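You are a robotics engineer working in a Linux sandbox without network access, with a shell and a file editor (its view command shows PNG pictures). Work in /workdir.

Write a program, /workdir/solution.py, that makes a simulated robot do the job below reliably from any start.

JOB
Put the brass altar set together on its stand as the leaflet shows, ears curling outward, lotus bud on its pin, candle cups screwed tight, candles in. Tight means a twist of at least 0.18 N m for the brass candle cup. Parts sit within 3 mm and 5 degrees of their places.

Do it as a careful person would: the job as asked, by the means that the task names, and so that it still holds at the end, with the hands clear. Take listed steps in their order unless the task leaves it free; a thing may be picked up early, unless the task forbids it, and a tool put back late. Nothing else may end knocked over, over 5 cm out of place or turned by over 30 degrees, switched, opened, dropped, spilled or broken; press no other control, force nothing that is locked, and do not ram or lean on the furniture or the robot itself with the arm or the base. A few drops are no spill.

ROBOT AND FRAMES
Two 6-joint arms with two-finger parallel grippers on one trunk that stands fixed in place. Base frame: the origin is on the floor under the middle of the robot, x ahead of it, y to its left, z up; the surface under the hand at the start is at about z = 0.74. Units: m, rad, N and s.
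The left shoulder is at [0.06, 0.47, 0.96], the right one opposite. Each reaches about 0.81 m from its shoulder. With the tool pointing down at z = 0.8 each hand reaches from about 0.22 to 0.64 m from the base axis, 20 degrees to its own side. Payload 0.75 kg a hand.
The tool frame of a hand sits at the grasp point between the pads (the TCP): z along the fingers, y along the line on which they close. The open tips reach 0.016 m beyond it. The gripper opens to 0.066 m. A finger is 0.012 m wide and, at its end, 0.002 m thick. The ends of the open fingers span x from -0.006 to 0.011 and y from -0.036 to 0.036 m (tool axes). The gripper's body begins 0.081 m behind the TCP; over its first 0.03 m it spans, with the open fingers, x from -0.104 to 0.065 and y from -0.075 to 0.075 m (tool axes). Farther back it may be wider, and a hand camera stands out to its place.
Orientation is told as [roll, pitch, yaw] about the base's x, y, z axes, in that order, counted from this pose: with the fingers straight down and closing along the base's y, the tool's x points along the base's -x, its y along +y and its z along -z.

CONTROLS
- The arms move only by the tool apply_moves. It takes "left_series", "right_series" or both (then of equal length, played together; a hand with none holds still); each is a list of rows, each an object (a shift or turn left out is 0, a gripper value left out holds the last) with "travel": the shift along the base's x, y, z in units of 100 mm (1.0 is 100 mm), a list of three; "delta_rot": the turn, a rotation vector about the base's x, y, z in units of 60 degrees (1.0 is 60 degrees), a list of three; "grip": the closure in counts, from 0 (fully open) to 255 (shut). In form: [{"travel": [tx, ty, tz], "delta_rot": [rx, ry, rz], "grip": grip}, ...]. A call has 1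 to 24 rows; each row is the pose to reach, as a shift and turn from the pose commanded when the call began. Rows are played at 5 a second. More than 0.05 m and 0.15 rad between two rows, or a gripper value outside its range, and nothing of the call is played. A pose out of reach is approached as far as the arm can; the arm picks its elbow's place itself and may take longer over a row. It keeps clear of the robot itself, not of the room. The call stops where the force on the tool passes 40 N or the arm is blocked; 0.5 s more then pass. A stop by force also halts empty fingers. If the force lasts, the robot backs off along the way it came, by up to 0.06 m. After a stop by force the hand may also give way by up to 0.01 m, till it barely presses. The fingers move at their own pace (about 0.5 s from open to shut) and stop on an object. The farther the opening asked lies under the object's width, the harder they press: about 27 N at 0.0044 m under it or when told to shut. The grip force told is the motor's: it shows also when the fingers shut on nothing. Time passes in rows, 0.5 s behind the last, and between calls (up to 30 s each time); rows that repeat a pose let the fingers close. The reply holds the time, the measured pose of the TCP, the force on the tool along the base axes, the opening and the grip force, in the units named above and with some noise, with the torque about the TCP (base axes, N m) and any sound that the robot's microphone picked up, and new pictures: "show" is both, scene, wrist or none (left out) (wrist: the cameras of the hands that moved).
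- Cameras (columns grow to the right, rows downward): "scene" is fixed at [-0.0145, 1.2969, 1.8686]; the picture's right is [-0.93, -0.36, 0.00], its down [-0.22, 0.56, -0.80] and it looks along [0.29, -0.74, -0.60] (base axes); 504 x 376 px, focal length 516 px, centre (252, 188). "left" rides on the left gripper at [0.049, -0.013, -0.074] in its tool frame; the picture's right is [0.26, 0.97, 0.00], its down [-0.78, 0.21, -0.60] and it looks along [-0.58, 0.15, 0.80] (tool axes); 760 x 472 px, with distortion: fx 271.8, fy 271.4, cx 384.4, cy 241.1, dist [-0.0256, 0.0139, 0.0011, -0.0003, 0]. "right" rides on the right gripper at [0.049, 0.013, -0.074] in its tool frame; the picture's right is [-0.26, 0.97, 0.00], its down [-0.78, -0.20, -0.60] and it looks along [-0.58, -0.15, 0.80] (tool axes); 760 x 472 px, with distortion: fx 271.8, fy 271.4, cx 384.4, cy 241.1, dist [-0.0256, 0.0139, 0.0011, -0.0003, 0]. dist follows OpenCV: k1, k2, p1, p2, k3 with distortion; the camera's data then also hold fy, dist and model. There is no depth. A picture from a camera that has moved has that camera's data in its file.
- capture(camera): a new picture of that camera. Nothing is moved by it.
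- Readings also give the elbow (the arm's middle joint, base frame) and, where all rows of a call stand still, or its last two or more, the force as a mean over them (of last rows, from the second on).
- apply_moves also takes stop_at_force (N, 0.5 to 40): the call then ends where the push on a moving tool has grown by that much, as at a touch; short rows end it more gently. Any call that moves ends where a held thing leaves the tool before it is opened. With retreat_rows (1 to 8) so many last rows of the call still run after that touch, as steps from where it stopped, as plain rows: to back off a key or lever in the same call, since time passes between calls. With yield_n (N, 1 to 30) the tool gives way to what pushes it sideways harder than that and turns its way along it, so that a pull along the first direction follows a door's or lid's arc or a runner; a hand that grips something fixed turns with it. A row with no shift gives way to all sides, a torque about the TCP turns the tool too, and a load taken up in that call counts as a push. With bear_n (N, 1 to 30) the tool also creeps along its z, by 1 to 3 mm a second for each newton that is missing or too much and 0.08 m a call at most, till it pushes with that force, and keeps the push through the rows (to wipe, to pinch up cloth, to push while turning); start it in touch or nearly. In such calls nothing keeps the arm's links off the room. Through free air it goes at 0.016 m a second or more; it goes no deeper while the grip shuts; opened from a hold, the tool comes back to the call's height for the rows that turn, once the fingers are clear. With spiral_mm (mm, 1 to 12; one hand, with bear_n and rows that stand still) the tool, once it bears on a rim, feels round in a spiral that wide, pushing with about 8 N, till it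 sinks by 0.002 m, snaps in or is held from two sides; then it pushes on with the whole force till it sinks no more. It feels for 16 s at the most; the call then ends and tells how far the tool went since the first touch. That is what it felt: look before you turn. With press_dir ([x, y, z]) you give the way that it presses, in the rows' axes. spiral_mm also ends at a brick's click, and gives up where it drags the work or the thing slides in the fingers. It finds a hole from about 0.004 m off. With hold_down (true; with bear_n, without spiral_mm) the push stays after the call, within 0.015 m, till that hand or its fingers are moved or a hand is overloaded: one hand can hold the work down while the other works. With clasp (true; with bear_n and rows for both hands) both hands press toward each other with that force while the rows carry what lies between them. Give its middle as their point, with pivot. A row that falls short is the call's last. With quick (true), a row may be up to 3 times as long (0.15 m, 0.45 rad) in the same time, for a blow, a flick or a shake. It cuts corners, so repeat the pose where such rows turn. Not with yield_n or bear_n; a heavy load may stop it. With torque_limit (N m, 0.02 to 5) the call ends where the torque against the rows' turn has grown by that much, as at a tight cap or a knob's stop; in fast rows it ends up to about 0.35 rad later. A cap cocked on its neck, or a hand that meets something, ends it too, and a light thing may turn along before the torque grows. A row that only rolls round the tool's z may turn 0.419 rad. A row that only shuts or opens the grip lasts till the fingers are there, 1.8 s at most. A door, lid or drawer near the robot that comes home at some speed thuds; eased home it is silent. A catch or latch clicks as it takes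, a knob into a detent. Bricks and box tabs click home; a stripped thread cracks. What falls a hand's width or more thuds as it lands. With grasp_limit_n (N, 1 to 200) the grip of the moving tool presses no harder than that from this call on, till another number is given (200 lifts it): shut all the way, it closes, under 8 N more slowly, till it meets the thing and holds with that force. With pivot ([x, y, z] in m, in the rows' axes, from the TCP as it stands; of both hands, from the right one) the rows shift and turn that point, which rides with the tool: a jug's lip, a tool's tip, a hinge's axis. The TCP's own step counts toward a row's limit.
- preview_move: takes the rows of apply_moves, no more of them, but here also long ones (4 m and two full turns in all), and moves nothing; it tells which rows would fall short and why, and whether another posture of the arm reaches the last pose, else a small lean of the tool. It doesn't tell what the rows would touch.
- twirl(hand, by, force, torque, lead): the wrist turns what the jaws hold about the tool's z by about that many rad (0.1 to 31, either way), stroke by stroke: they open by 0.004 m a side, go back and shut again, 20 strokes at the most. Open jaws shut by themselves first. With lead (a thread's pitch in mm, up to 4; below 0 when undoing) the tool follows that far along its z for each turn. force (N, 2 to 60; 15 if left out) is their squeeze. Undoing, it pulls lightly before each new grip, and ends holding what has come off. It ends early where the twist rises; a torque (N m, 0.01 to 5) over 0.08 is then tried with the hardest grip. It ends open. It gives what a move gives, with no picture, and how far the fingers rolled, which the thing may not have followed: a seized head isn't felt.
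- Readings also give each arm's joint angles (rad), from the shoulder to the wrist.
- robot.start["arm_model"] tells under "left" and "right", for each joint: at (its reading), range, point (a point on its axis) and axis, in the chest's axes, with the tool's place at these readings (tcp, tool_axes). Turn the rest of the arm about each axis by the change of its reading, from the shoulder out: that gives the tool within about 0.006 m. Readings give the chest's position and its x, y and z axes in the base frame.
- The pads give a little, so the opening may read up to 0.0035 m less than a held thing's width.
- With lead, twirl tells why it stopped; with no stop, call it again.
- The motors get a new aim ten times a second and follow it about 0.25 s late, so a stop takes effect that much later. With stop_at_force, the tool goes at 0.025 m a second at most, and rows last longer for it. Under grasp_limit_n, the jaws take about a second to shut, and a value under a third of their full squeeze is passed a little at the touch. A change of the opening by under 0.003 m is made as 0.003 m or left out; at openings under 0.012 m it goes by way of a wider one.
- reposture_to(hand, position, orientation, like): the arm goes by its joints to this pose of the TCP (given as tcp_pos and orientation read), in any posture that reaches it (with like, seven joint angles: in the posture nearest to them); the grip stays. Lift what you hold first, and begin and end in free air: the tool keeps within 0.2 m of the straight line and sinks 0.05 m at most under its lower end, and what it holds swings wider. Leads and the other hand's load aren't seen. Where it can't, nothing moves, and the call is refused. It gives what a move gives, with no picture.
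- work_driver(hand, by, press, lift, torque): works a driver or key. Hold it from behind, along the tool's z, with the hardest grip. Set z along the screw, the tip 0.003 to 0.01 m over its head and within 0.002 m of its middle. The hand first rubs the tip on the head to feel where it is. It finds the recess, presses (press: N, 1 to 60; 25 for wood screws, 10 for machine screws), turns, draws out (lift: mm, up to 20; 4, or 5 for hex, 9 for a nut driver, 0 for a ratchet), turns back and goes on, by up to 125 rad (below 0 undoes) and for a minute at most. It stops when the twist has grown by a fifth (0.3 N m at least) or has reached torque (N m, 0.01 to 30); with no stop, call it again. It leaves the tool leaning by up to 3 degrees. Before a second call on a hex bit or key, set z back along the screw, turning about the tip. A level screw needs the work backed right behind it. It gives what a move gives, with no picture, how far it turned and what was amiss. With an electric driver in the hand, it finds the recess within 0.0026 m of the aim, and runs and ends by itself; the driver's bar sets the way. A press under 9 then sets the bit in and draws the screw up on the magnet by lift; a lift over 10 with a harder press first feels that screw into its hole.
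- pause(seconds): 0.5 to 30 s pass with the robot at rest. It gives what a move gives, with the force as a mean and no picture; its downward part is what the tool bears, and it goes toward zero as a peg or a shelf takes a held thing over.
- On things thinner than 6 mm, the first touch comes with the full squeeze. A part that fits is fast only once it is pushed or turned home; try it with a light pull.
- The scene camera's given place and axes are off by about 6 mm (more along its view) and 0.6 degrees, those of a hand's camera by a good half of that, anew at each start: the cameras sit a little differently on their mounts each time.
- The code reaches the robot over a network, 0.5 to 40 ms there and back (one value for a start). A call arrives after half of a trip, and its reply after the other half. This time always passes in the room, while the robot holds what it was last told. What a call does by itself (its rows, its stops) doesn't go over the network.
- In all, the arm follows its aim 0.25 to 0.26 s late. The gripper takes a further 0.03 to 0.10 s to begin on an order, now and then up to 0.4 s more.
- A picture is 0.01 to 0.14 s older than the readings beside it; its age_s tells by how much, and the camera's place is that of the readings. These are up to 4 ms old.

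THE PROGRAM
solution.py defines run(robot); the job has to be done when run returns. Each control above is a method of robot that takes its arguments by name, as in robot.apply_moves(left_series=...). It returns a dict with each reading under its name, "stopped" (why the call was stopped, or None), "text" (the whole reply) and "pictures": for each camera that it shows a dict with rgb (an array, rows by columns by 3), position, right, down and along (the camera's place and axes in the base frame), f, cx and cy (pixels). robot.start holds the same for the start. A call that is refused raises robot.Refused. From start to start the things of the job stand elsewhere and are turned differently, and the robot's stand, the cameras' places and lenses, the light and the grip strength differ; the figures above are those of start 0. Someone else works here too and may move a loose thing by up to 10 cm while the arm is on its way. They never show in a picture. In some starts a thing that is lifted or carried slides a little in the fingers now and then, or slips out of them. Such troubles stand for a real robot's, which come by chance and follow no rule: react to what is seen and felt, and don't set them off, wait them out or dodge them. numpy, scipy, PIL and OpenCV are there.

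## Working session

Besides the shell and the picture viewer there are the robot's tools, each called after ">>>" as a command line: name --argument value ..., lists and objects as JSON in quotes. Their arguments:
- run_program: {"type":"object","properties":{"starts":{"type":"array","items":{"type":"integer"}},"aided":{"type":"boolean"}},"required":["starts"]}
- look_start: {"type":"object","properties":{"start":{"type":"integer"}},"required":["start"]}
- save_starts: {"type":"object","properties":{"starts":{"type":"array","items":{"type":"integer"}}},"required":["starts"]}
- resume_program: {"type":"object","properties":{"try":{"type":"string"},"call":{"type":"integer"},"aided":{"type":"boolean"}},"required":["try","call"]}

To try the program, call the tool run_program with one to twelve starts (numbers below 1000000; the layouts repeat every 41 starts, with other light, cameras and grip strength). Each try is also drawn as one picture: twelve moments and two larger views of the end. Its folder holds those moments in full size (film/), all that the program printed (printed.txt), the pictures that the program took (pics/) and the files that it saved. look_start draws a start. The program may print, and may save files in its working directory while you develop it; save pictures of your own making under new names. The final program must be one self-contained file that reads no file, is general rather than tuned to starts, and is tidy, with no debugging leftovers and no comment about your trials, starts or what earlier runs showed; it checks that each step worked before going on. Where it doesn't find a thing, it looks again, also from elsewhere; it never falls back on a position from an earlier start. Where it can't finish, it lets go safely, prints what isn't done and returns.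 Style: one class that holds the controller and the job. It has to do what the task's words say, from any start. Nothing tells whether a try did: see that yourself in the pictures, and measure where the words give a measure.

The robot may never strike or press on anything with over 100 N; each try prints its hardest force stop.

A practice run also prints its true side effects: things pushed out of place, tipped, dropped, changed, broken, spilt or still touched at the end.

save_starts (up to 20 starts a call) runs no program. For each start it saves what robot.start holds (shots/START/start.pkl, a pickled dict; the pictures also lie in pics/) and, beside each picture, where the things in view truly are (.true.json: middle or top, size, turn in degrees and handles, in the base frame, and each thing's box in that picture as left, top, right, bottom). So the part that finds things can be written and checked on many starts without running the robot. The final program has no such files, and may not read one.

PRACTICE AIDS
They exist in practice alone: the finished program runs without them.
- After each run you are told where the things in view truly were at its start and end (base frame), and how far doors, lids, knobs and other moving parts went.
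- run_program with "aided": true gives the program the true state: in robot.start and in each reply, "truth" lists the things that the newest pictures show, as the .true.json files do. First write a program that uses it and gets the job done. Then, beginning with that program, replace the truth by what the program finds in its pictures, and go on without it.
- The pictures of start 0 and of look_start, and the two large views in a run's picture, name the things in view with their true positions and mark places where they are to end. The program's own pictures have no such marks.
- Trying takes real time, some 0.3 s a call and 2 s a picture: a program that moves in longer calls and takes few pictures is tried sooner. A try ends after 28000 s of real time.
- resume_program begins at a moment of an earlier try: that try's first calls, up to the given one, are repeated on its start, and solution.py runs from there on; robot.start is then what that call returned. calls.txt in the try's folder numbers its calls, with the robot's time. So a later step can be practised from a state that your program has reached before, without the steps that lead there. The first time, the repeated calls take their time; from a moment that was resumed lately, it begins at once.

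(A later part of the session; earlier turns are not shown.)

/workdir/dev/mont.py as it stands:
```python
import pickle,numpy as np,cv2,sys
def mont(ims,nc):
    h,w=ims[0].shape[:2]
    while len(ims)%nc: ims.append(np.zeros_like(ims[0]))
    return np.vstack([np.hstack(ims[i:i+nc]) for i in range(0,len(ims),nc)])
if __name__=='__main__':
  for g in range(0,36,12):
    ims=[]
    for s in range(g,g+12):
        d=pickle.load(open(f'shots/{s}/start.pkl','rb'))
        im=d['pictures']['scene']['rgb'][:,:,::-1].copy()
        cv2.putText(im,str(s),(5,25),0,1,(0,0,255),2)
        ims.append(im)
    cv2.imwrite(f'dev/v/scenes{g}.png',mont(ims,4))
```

View /workdir/dev/v/a.png

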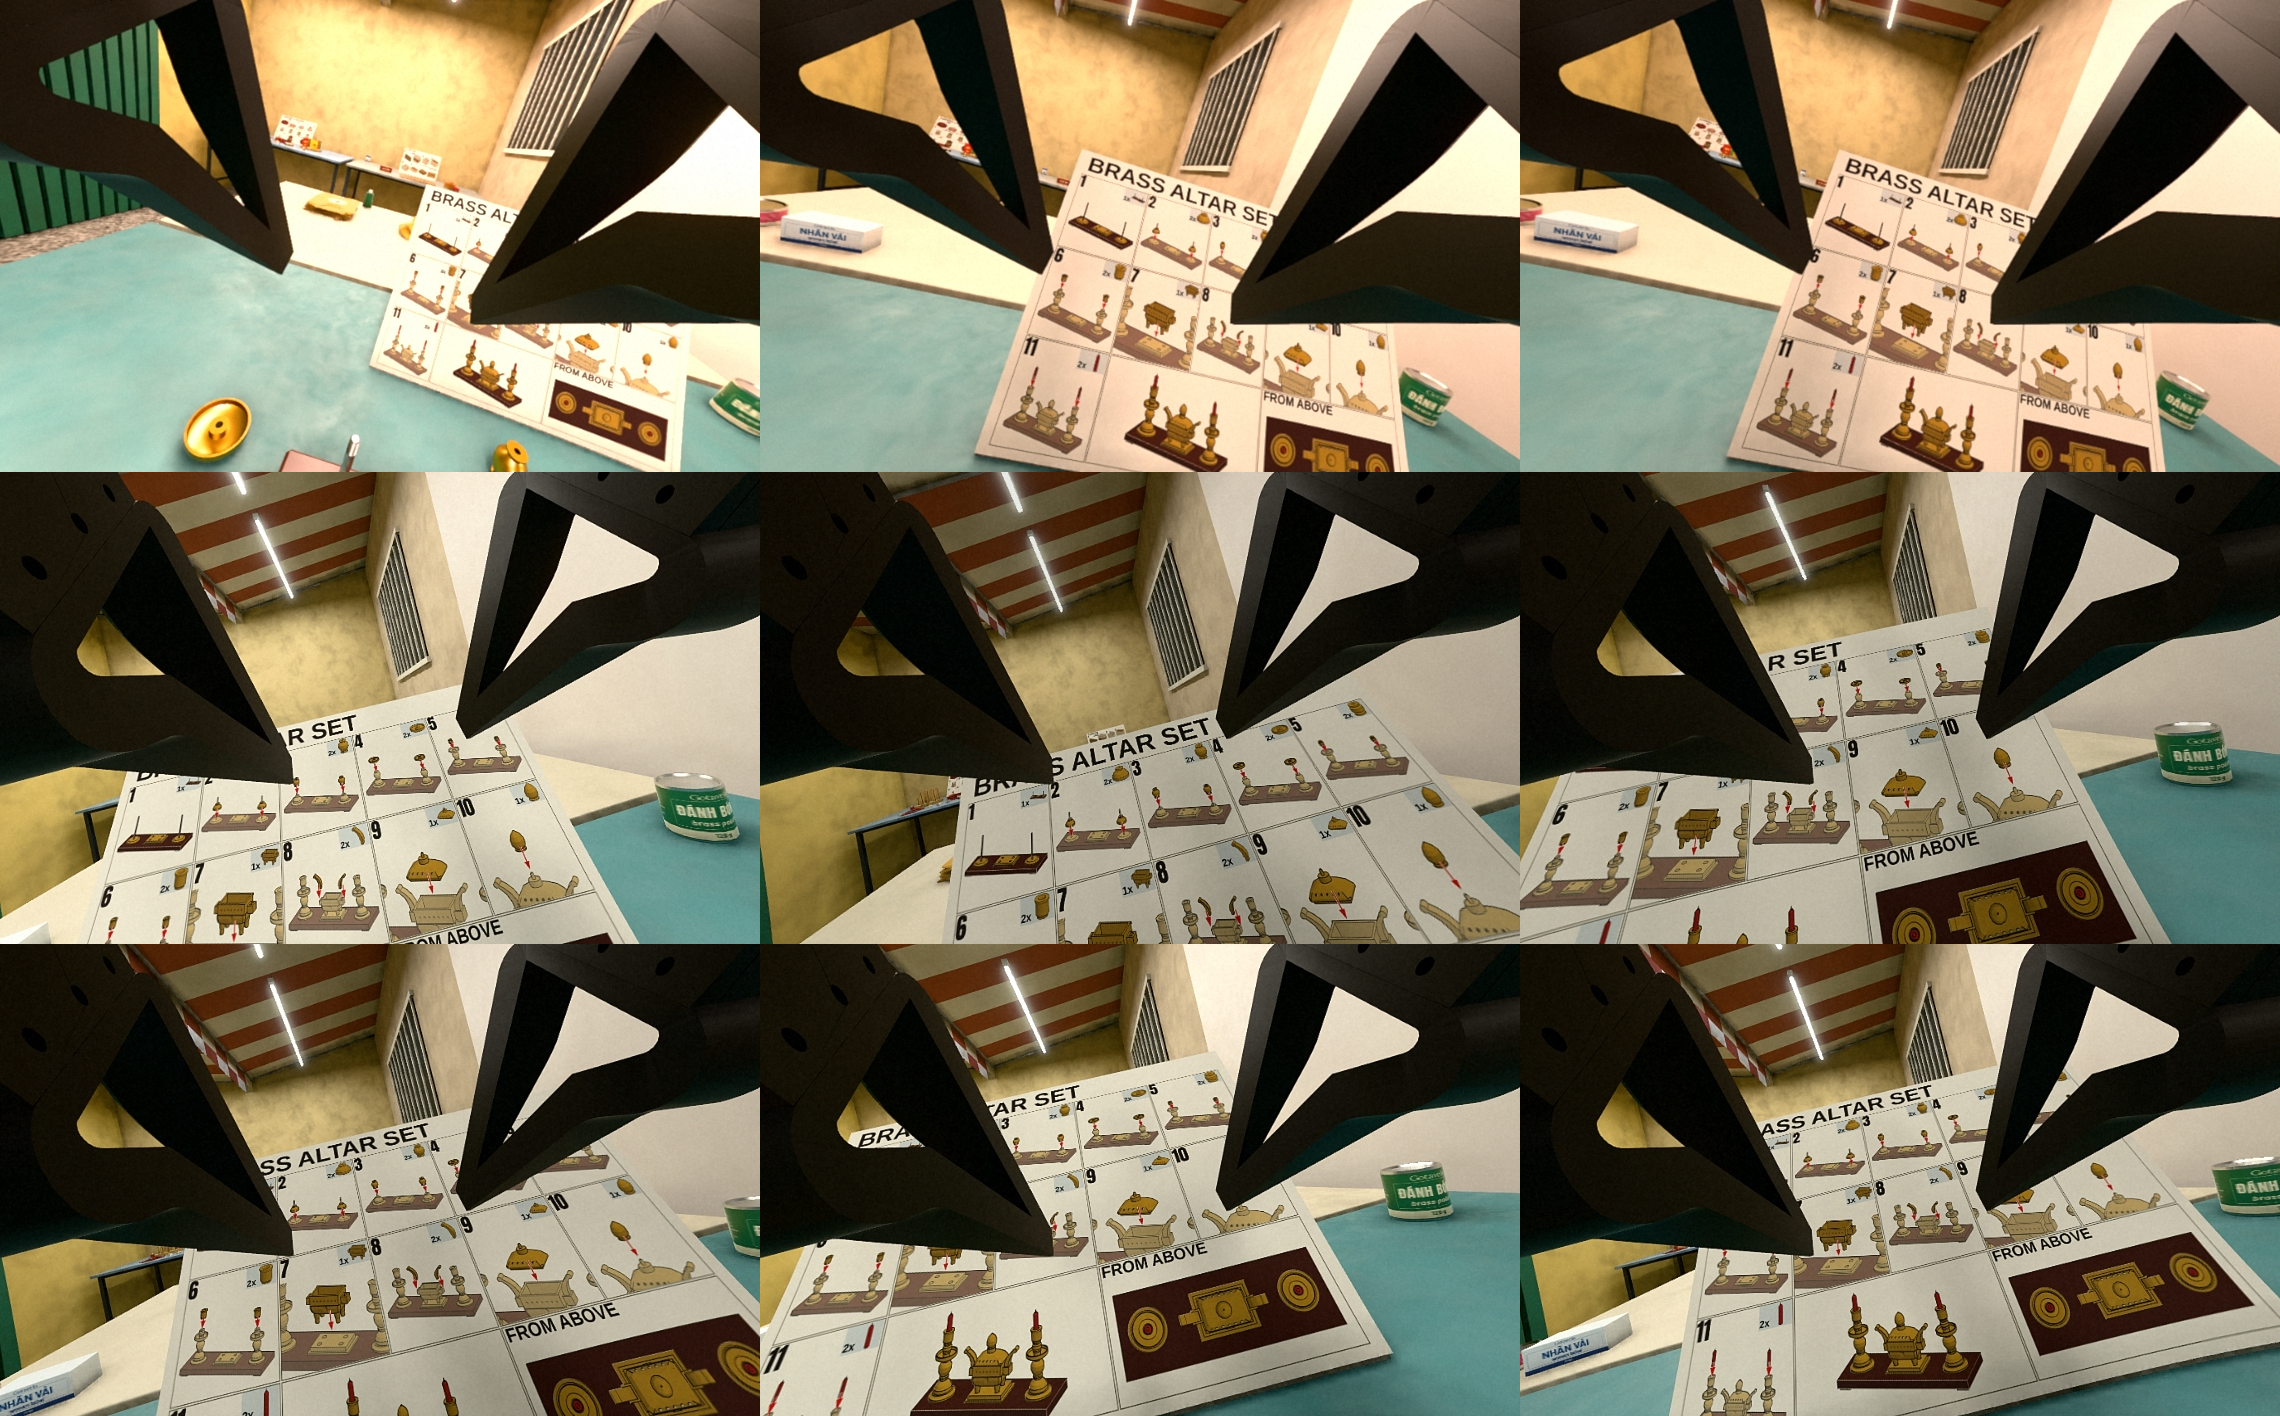

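View /workdir/runs/004_start0/film.png

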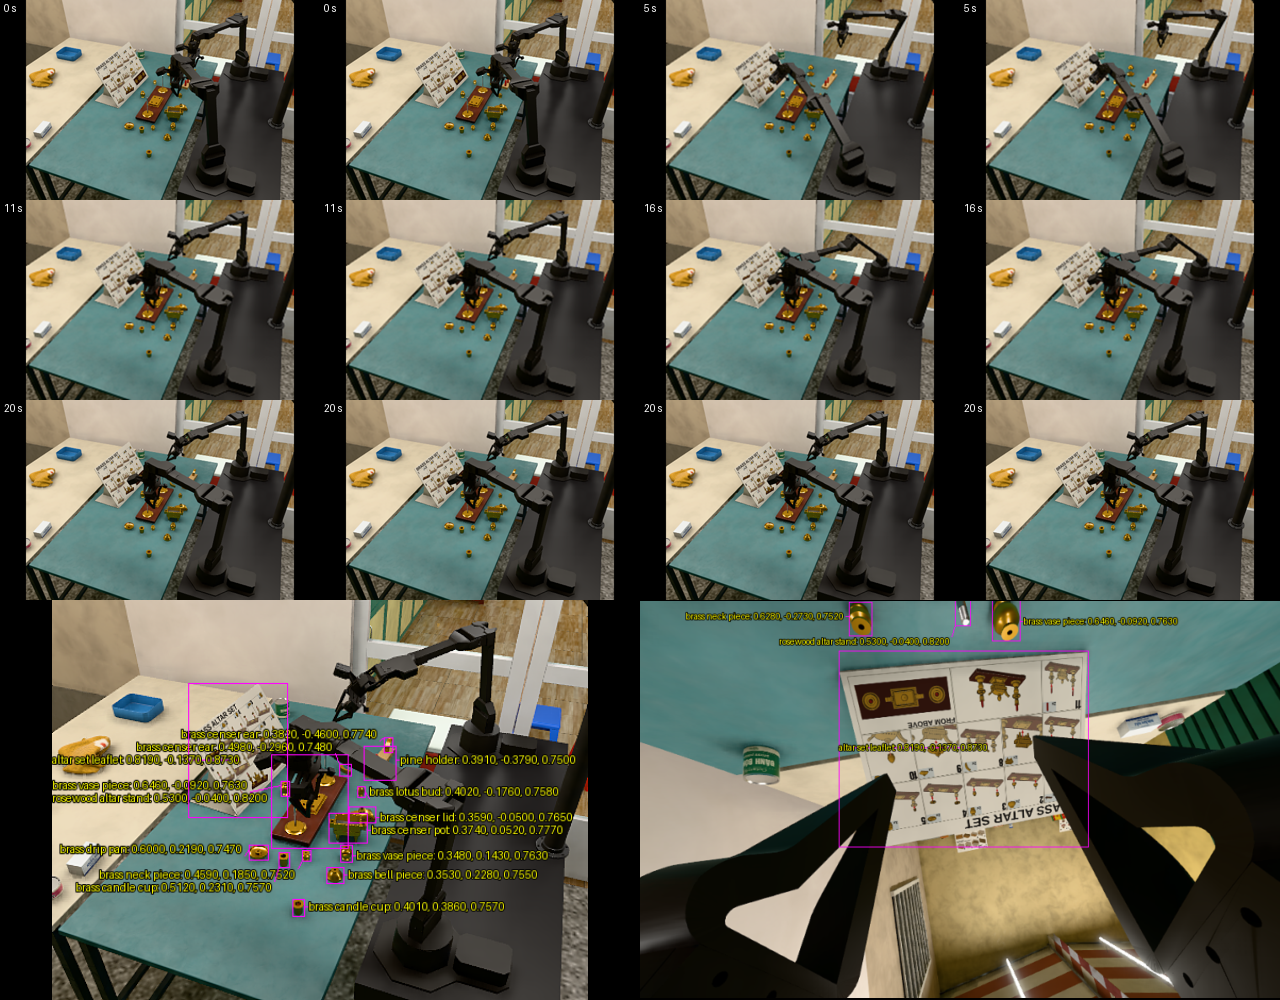

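```bash
cd /workdir/dev; python3 -c "
import pickle,cv2,numpy as np
L=pickle.load(open('../runs/004_start0/log.pkl','rb'))
ims=[l['pic']['rgb'][::-1,::-1,::-1] for l in L if l['cam']!='scene']
a=cv2.resize(ims[4][220:472,180:700],None,fx=3,fy=3,interpolation=cv2.INTER_LANCZOS4)
b=cv2.resize(ims[7][240:472,120:640],None,fx=3,fy=3,interpolation=cv2.INTER_LANCZOS4)
cv2.imwrite('v/a.png',np.vstack([a,b]))
"
```

```text
(no output)
```

View /workdir/dev/v/a.png

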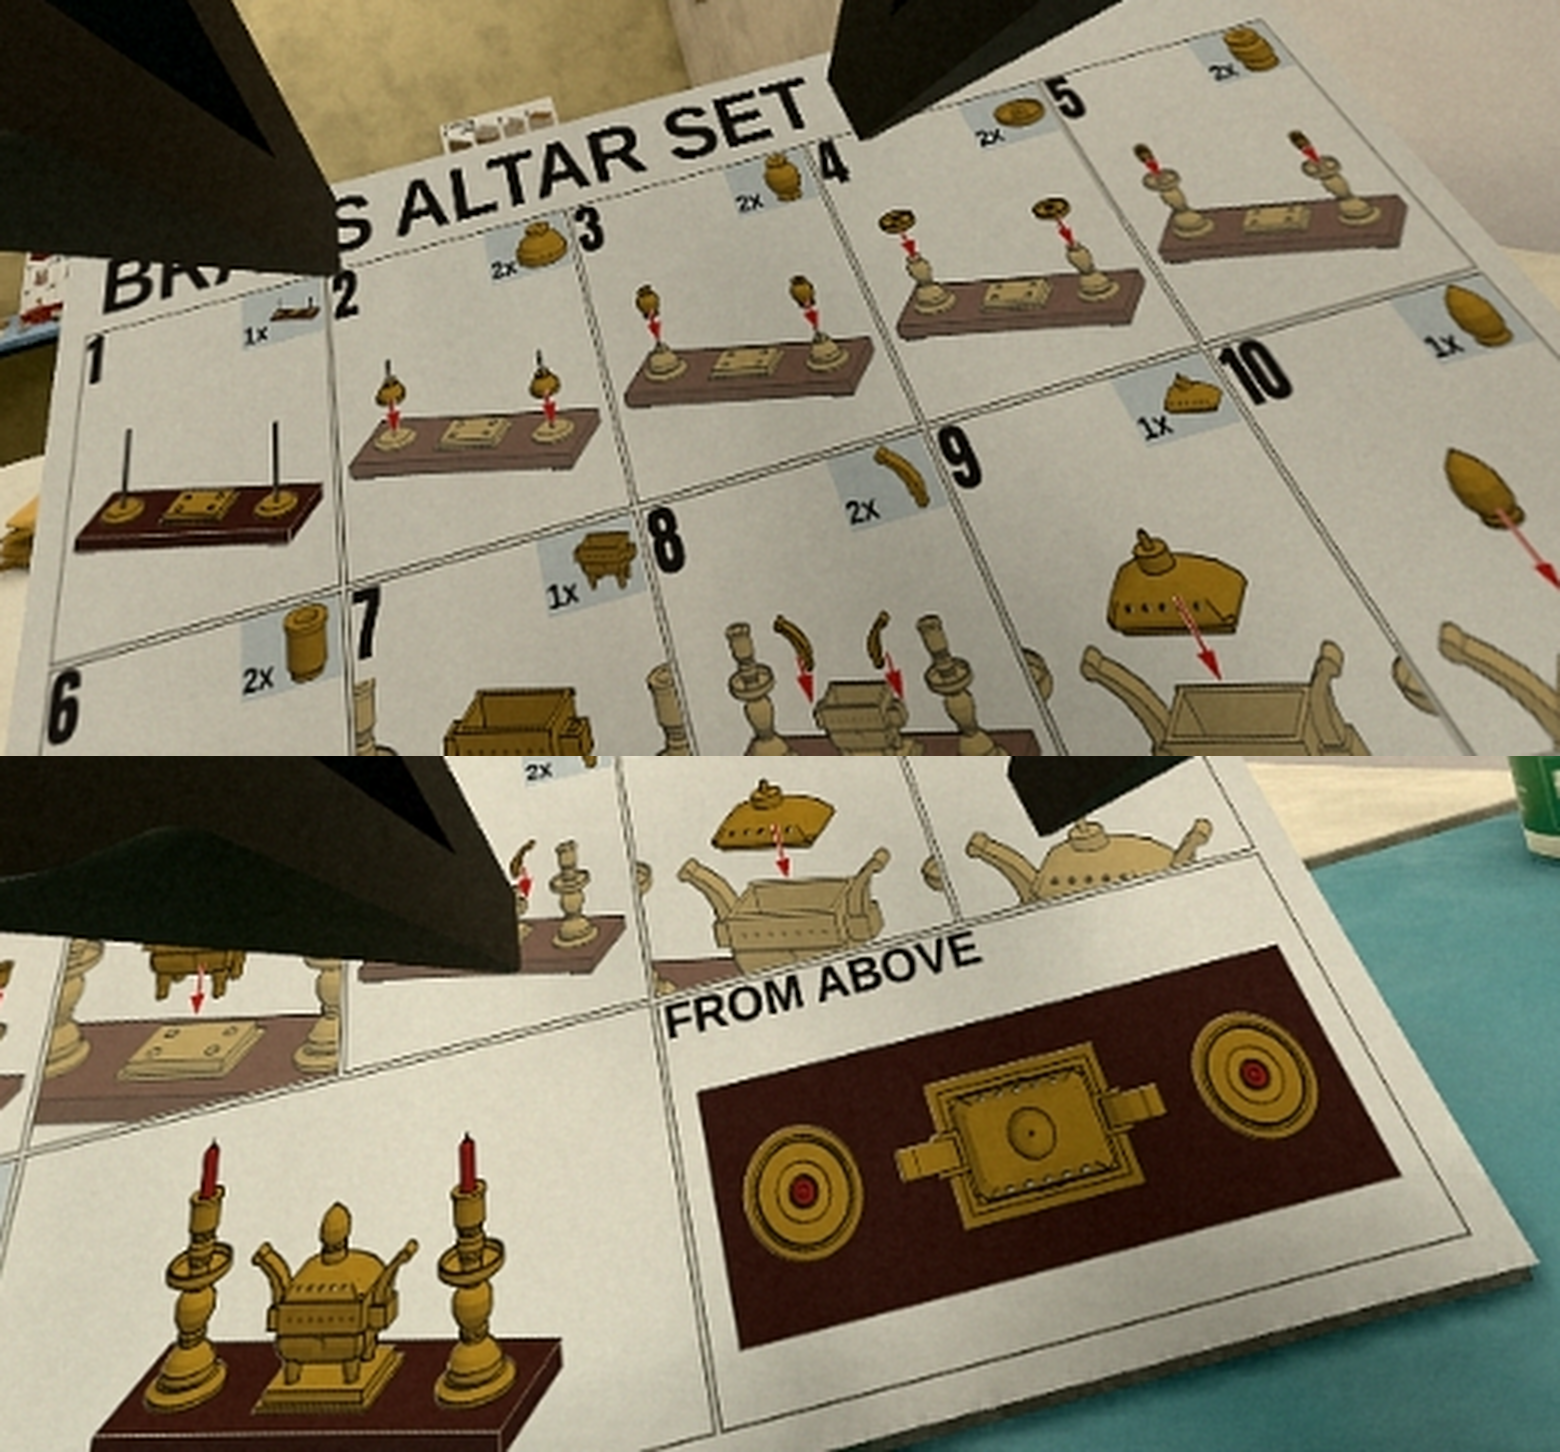

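```bash
cd /workdir; cat > dev/base1.py <<'E'
import numpy as np, cv2, pickle
from scipy.spatial.transform import Rotation as Rot
R0=np.diag([-1.,1,-1])
def rpy(r,p,y): return Rot.from_euler('xyz',[r,p,y]).as_matrix()@R0
def D(r,p,y): return rpy(*np.radians([r,p,y]))
SH={'left':np.array([.06,.47,.96]),'right':np.array([.06,-.47,.96])}
def az(h,p): return np.degrees(np.arctan2(p[1]-SH[h][1],p[0]-SH[h][0]))
def reach(h,p,R): return np.linalg.norm(np.array(p)-0.1997*R[:,2]-SH[h])
class B:
    def __init__(s,robot):
        s.r=robot; s.st=robot.start; s.log=[]; s.v=True
        s.cmd={h:s.pose(h) for h in('left','right')}
    def pose(s,h):
        return np.array(s.st[h+'_tcp_pos']),rpy(*s.st[h+'_orientation'])
    def go(s,h,p,R=None,grip=None,step=0.04,rstep=0.13,hold=0,**kw):
        p0,Ra=s.cmd[h]; p=np.array(p,float)
        if R is None: R=Ra
        if reach(h,p,R)>0.6: print('TOO FAR',p,reach(h,p,R)); return None
        rv=Rot.from_matrix(R@Ra.T).as_rotvec(); dp=p-p0
        n=max(1,int(np.ceil(max(np.linalg.norm(dp)/step,np.linalg.norm(rv)/rstep))))
        k=0
        while k<n:
            m=min(24-hold,n-k)
            rows=[dict(travel=list(dp*i/n*10),delta_rot=list(rv*i/n/(np.pi/3))) for i in list(range(1,m+1))+[m]*hold]
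            if grip is not None:
                for r in rows: r['grip']=grip
            s.st=s.r.apply_moves(**{h+'_series':rows},**kw); k+=m
            if s.st['stopped']: print('STOP',s.st['stopped']); break
        s.cmd[h]=(p,R)
        if s.st['stopped'] or 'out of reach' in s.st['text']: 
            print([l for l in s.st['text'].split('\n') if 'reach' in l]); s.cmd[h]=s.pose(h)
        pm,Rm=s.pose(h)
        if s.v: print(h,'t',s.st['t'],'cmd',p.round(4),'err',((pm-p)*1000).round(1),np.degrees(Rot.from_matrix(Rm@R.T).as_rotvec()).round(1),'F',s.st[h+'_contact_force'],s.st[h+'_torque'],s.st[h+'_opening'],s.st[h+'_finger_force'])
        return s.st
    def pic(s,c,tag=''):
        o=s.r.capture(camera=c)
        s.log.append(dict(tag=tag,cam=c,pic=o['pictures'][c],truth=o.get('truth'),cmd=dict(s.cmd),last={k:v for k,v in s.st.items() if k not in('pictures','truth')}))
        return o
    def save(s): pickle.dump(s.log,open('log.pkl','wb'))
E
cat dev/base1.py > solution.py; cat >> solution.py <<'E'
def run(robot):
    b=B(robot); b.v=False
    b.go('right',[0.3,-0.4,1.05],D(0,0,0))
    def look(h,name,c,top,ths,psi=None):
        c=np.array(c+[top])
        ps=az(h,c) if psi is None else psi
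        u=np.array([np.cos(np.radians(ps)),np.sin(np.radians(ps)),0])
        for th,back,up in ths:
            R=D(0,-th,ps); p=c-u*back+[0,0,up]
            q=b.cmd[h][0].copy()
            if np.linalg.norm((q-p)[:2])>0.06:
                q[2]=max(q[2],0.93); b.go(h,q)
                b.go(h,[p[0],p[1],max(0.93,p[2])],R)
            if b.go(h,p,R,hold=2): b.pic(h,name)
    side=[(0,-0.02,0.03),(25,0.0,0.03),(45,0.0,0.045)]
    look('left','cup',[0.401,0.386],0.774,side)
    look('left','bell',[0.353,0.228],0.77,side)
    look('left','pan',[0.6,0.219],0.755,[(15,0.0,0.03),(30,0.0,0.03),(45,0.0,0.05)],-10)
    look('left','neck',[0.459,0.185],0.764,side)
    look('left','pot',[0.374,0.052],0.814,[(0,-0.03,0.05),(25,0.0,0.04),(45,0.0,0.05)])
    look('left','stand',[0.53,0.085],0.90,[(10,0.03,0.04),(25,0.02,0.03),(45,0.0,0.03),(45,0.05,0.03)])
    b.go('left',[0.35,0.2,1.0],D(0,0,-45))
    b.go('left',[0.3,0.4,1.05],D(0,0,0))
    look('right','bell',[0.587,-0.522],0.77,side)
    look('right','ear_s',[0.382,-0.46],0.804,side)
    look('right','candle',[0.4,-0.32],0.807,side)
    look('right','ear_l',[0.498,-0.296],0.756,side)
    look('right','bud',[0.402,-0.176],0.777,[(0,-0.02,0.03),(20,0.0,0.04)],60)
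    look('right','lid',[0.359,-0.05],0.79,side)
    look('right','pot',[0.374,0.052],0.814,[(15,0,0.05),(30,0.0,0.04),(45,0.0,0.05)])
    look('right','plate',[0.53,-0.04],0.9,[(10,0.06,0.03),(25,0.0,0.03),(25,0.06,-0.04)],30)
    look('right','vase',[0.646,-0.092],0.785,[(35,0.0,0.16)],30)
    look('right','stand',[0.53,-0.165],0.90,[(0,0.03,0.04),(25,0.02,0.03),(45,0.0,0.03),(45,0.05,0.03)])
    b.go('right',[0.33,-0.2,1.02],D(0,-40,90))
    b.go('left',[0.33,0.05,1.02],D(0,0,0)); b.pic('right','grip')
    b.go('left',[0.33,0.0,1.0],D(0,0,-90)); b.pic('right','grip')
    b.go('left',[0.33,0.02,1.0],D(0,0,-45),grip=255); b.pic('right','grip'); b.pic('left','shut')
    b.go('left',[0.33,0.02,1.0],D(0,0,45),grip=128); b.pic('right','grip'); b.pic('left','half')
    b.pic('scene')
    b.save()
E
```

```text
(no output)
```

>>> run_program --starts '[0]' --aided true

```text
start 0: the program ran to its end; ended at 136 s after 142 calls; force stops 0; side effects: none; picture: runs/005_start0/film.png
truly, at the start (base frame, m): brass bell piece middle [0.353, 0.228, 0.755], turned -74.0 degrees; brass vase piece middle [0.646, -0.092, 0.763], turned -54.0 degrees; brass drip pan middle [0.6, 0.219, 0.747], turned 90.0 degrees; brass neck piece middle [0.459, 0.185, 0.752], turned -142.0 degrees; red altar candle middle [0.401, -0.297, 0.775], turned -97.0 degrees; brass censer ear middle [0.498, -0.296, 0.748], turned -154.0 degrees; brass bell piece middle [0.587, -0.522, 0.755], turned 46.0 degrees; brass vase piece middle [0.348, 0.143, 0.763], turned 39.0 degrees; brass drip pan middle [0.556, -0.422, 0.747], turned 161.0 degrees; brass neck piece middle [0.628, -0.273, 0.752], turned 147.0 degrees; red altar candle middle [0.396, -0.341, 0.775], turned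 -97.0 degrees; brass censer ear middle [0.382, -0.46, 0.774], turned -97.0 degrees; brass censer pot middle [0.374, 0.052, 0.777], turned -167.0 degrees; brass censer lid middle [0.359, -0.05, 0.765], turned -147.0 degrees; brass lotus bud middle [0.402, -0.176, 0.758], turned 36.0 degrees; brass candle cup middle [0.401, 0.386, 0.757], turned 57.0 degrees
truly, at the end (base frame, m): brass bell piece middle [0.353, 0.228, 0.755], turned -74.0 degrees; brass vase piece middle [0.646, -0.092, 0.763], turned -54.0 degrees; brass drip pan middle [0.6, 0.22, 0.747], turned 91.0 degrees; brass neck piece middle [0.459, 0.185, 0.752], turned -142.0 degrees; brass censer ear middle [0.498, -0.296, 0.748], turned -154.0 degrees; brass vase piece middle [0.348, 0.143, 0.763], turned 39.0 degrees; brass drip pan middle [0.556, -0.422, 0.747], turned 161.0 degrees; brass neck piece middle [0.628, -0.273, 0.752], turned 147.0 degrees; brass censer pot middle [0.374, 0.052, 0.777], turned -167.0 degrees; brass censer lid middle [0.359, -0.05, 0.765], turned -147.0 degrees; brass lotus bud middle [0.402, -0.176, 0.758], turned 36.0 degrees; brass candle cup middle [0.401, 0.386, 0.757], turned 57.0 degrees; brass candle cup middle [0.512, 0.231, 0.757], turned 174.0 degrees; rosewood altar stand middle [0.53, -0.04, 0.82], turned -90.0 degrees; pine holder middle [0.391, -0.379, 0.75], turned -97.0 degrees
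["left hand out of reach, approached as far as the arm can: row 1 (row 1: the arm can't take that pose from this posture; short by 0.002 m and 0.052 rad)"]
["left hand out of reach, approached as far as the arm can: row 1 (row 1: the arm can't take that pose from this posture; short by 0.031 m and 0.0 rad)"]
["left hand out of reach, approached as far as the arm can: row 1 (row 1: the arm can't take that pose from this posture; short by 0.033 m and 0.122 rad)"]
["right hand out of reach, approached as far as the arm can: row 3 (row 3: the arm can't take that pose from this posture; short by 0.004 m and 0.087 rad)"]
["right hand out of reach, approached as far as the arm can: row 3 (row 3: the arm can't take that pose from this posture; short by 0.003 m and 0.07 rad)"]
TOO FAR [ 0.646 -0.092  0.945] 0.6015986538218174
TOO FAR [ 0.646 -0.092  0.945] 0.6015986538218174
```

```bash
cd /workdir/dev; cat > show.py <<'E'
import pickle,cv2,numpy as np,sys
from mont import mont
L=pickle.load(open(sys.argv[1],'rb'))
idx=eval(sys.argv[2]); nc=int(sys.argv[3]) if len(sys.argv)>3 else 3
ims=[]
for i in idx:
    l=L[i]; im=np.zeros((472,760,3),np.uint8); a=l['pic']['rgb'][:,:,::-1]
    if l['cam']!='scene': a=a[::-1,::-1]
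    im[:a.shape[0],:a.shape[1]]=a
    cv2.putText(im,f"{i} {l['tag']}",(5,25),0,0.8,(0,255,255),2); ims.append(im)
cv2.imwrite('/workdir/dev/v/a.png',mont(ims,nc))
print(len(L))
E
python3 show.py ../runs/005_start0/log.pkl "range(0,19)" 4
```

```text
53
```

View /workdir/dev/v/a.png

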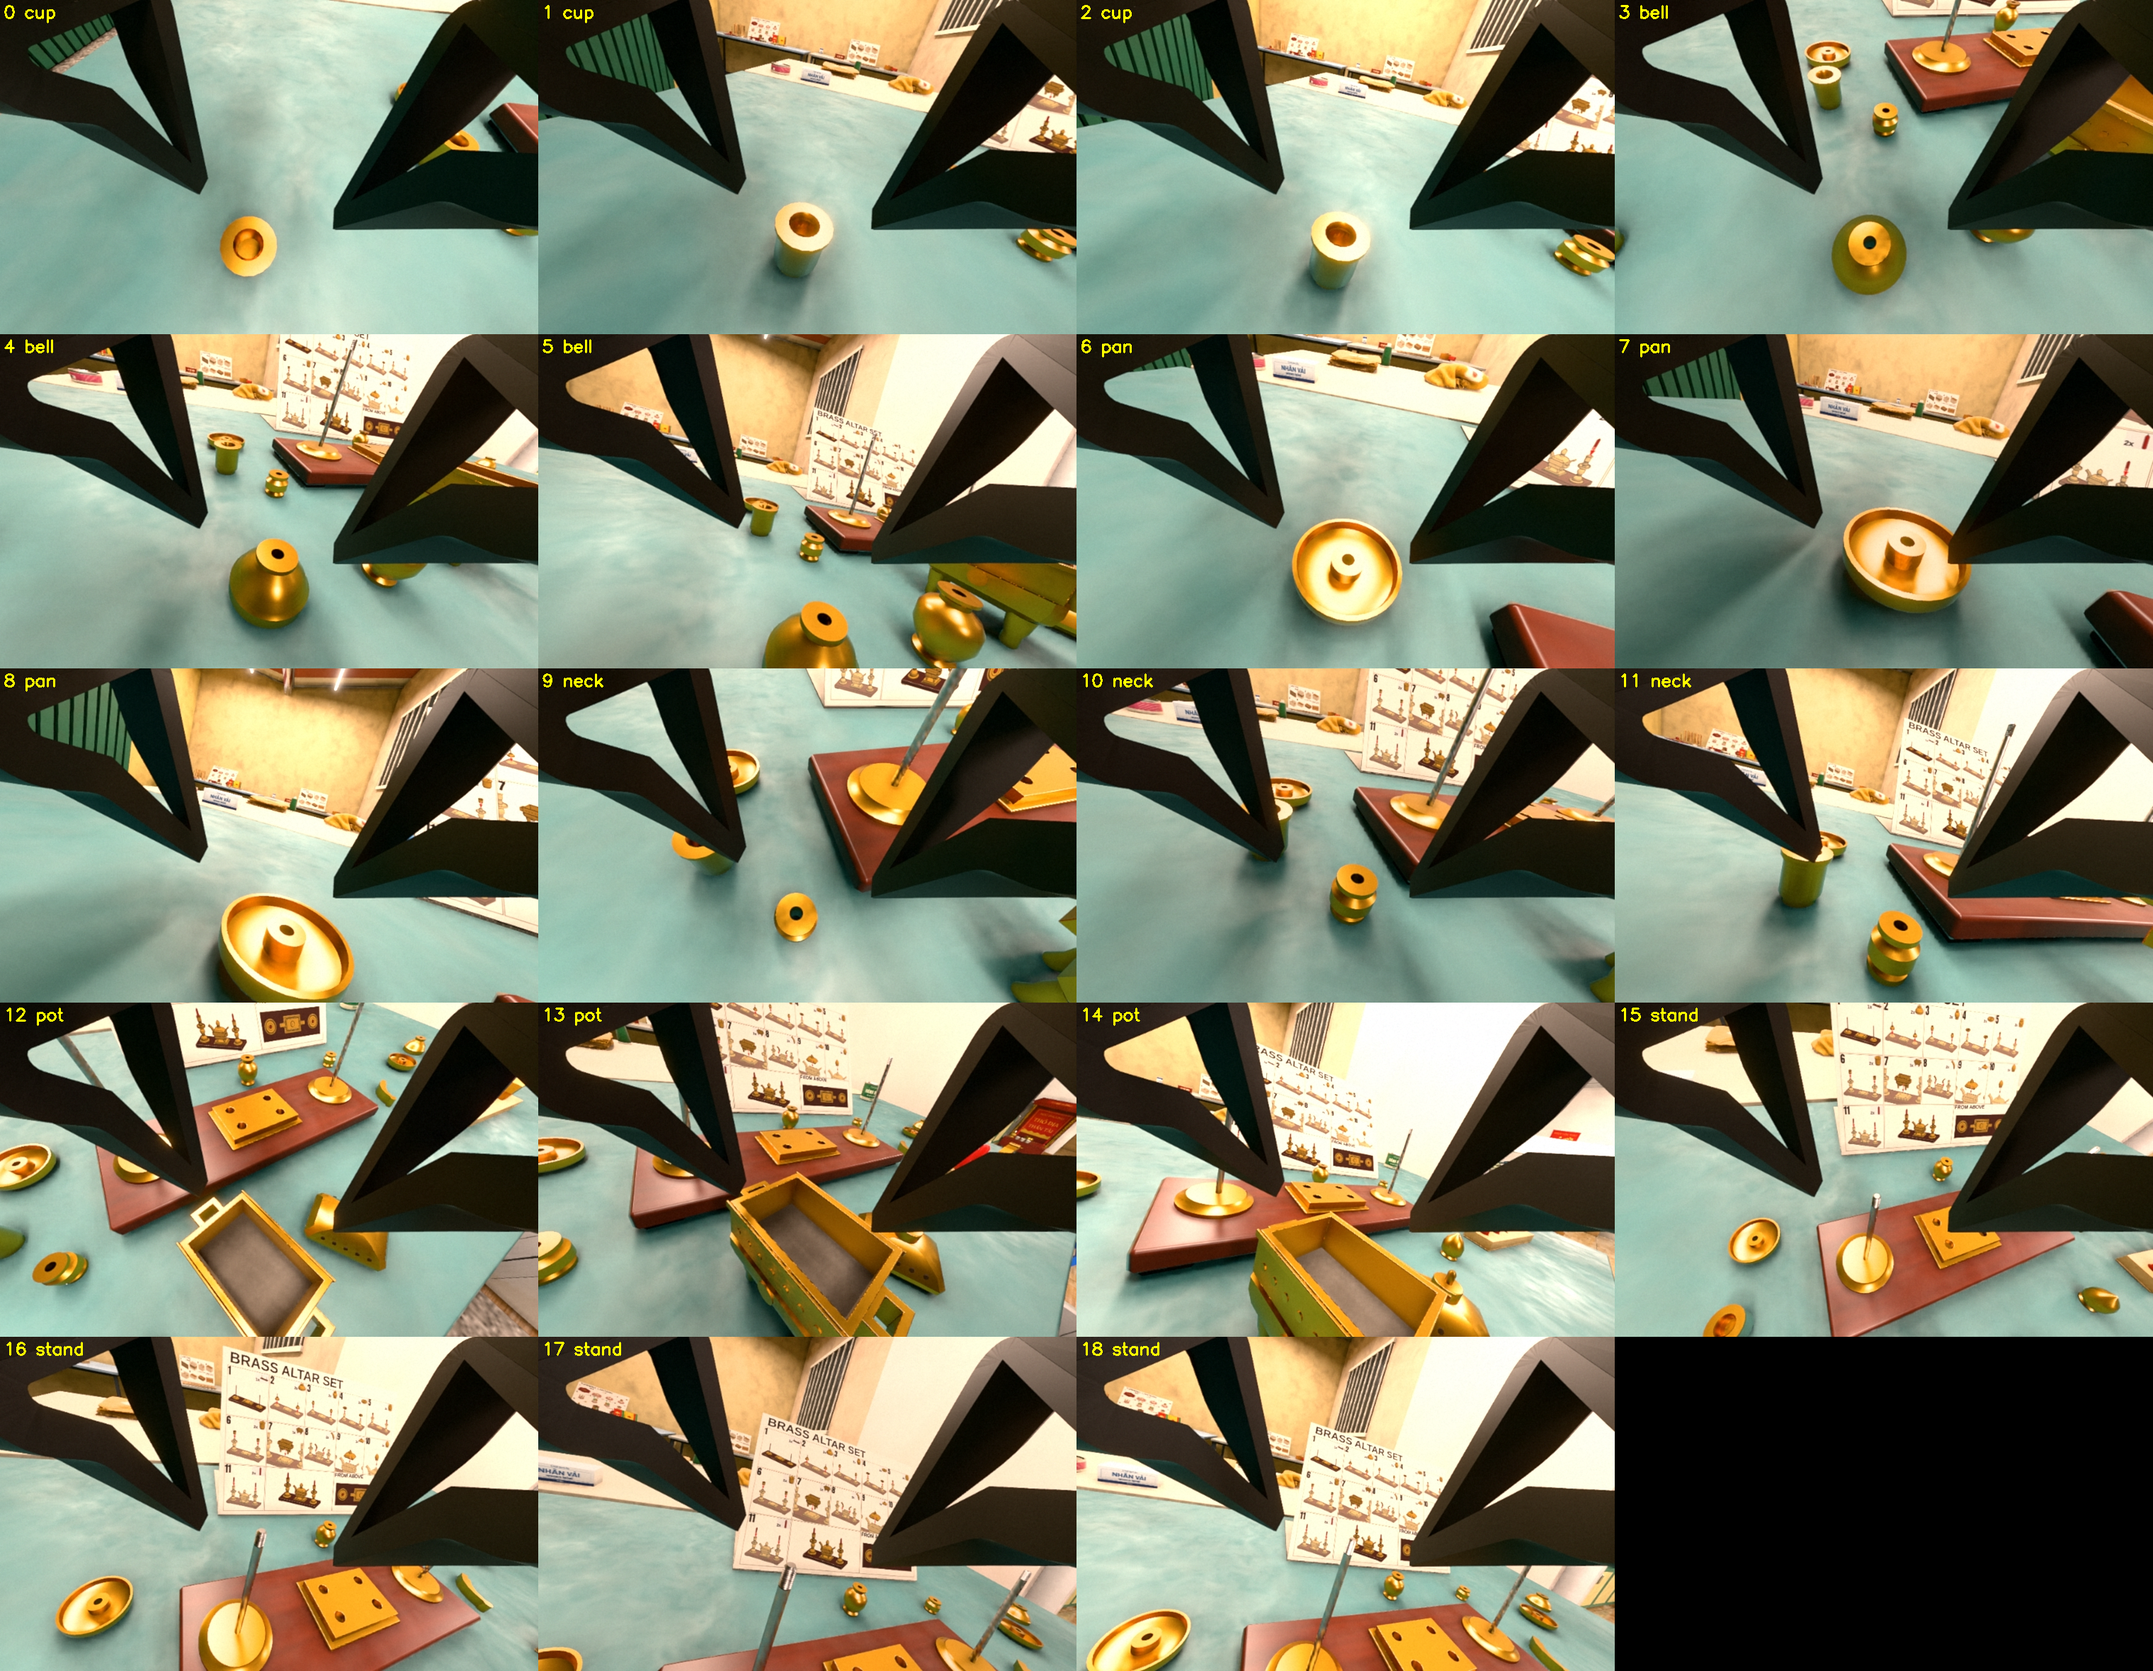

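```bash
cd /workdir/dev; python3 show.py ../runs/005_start0/log.pkl "[20,21,22,23,24,25,26,28,29,30,31,32,33,34,35,36,37,40,41,43]" 4
```

```text
53
```

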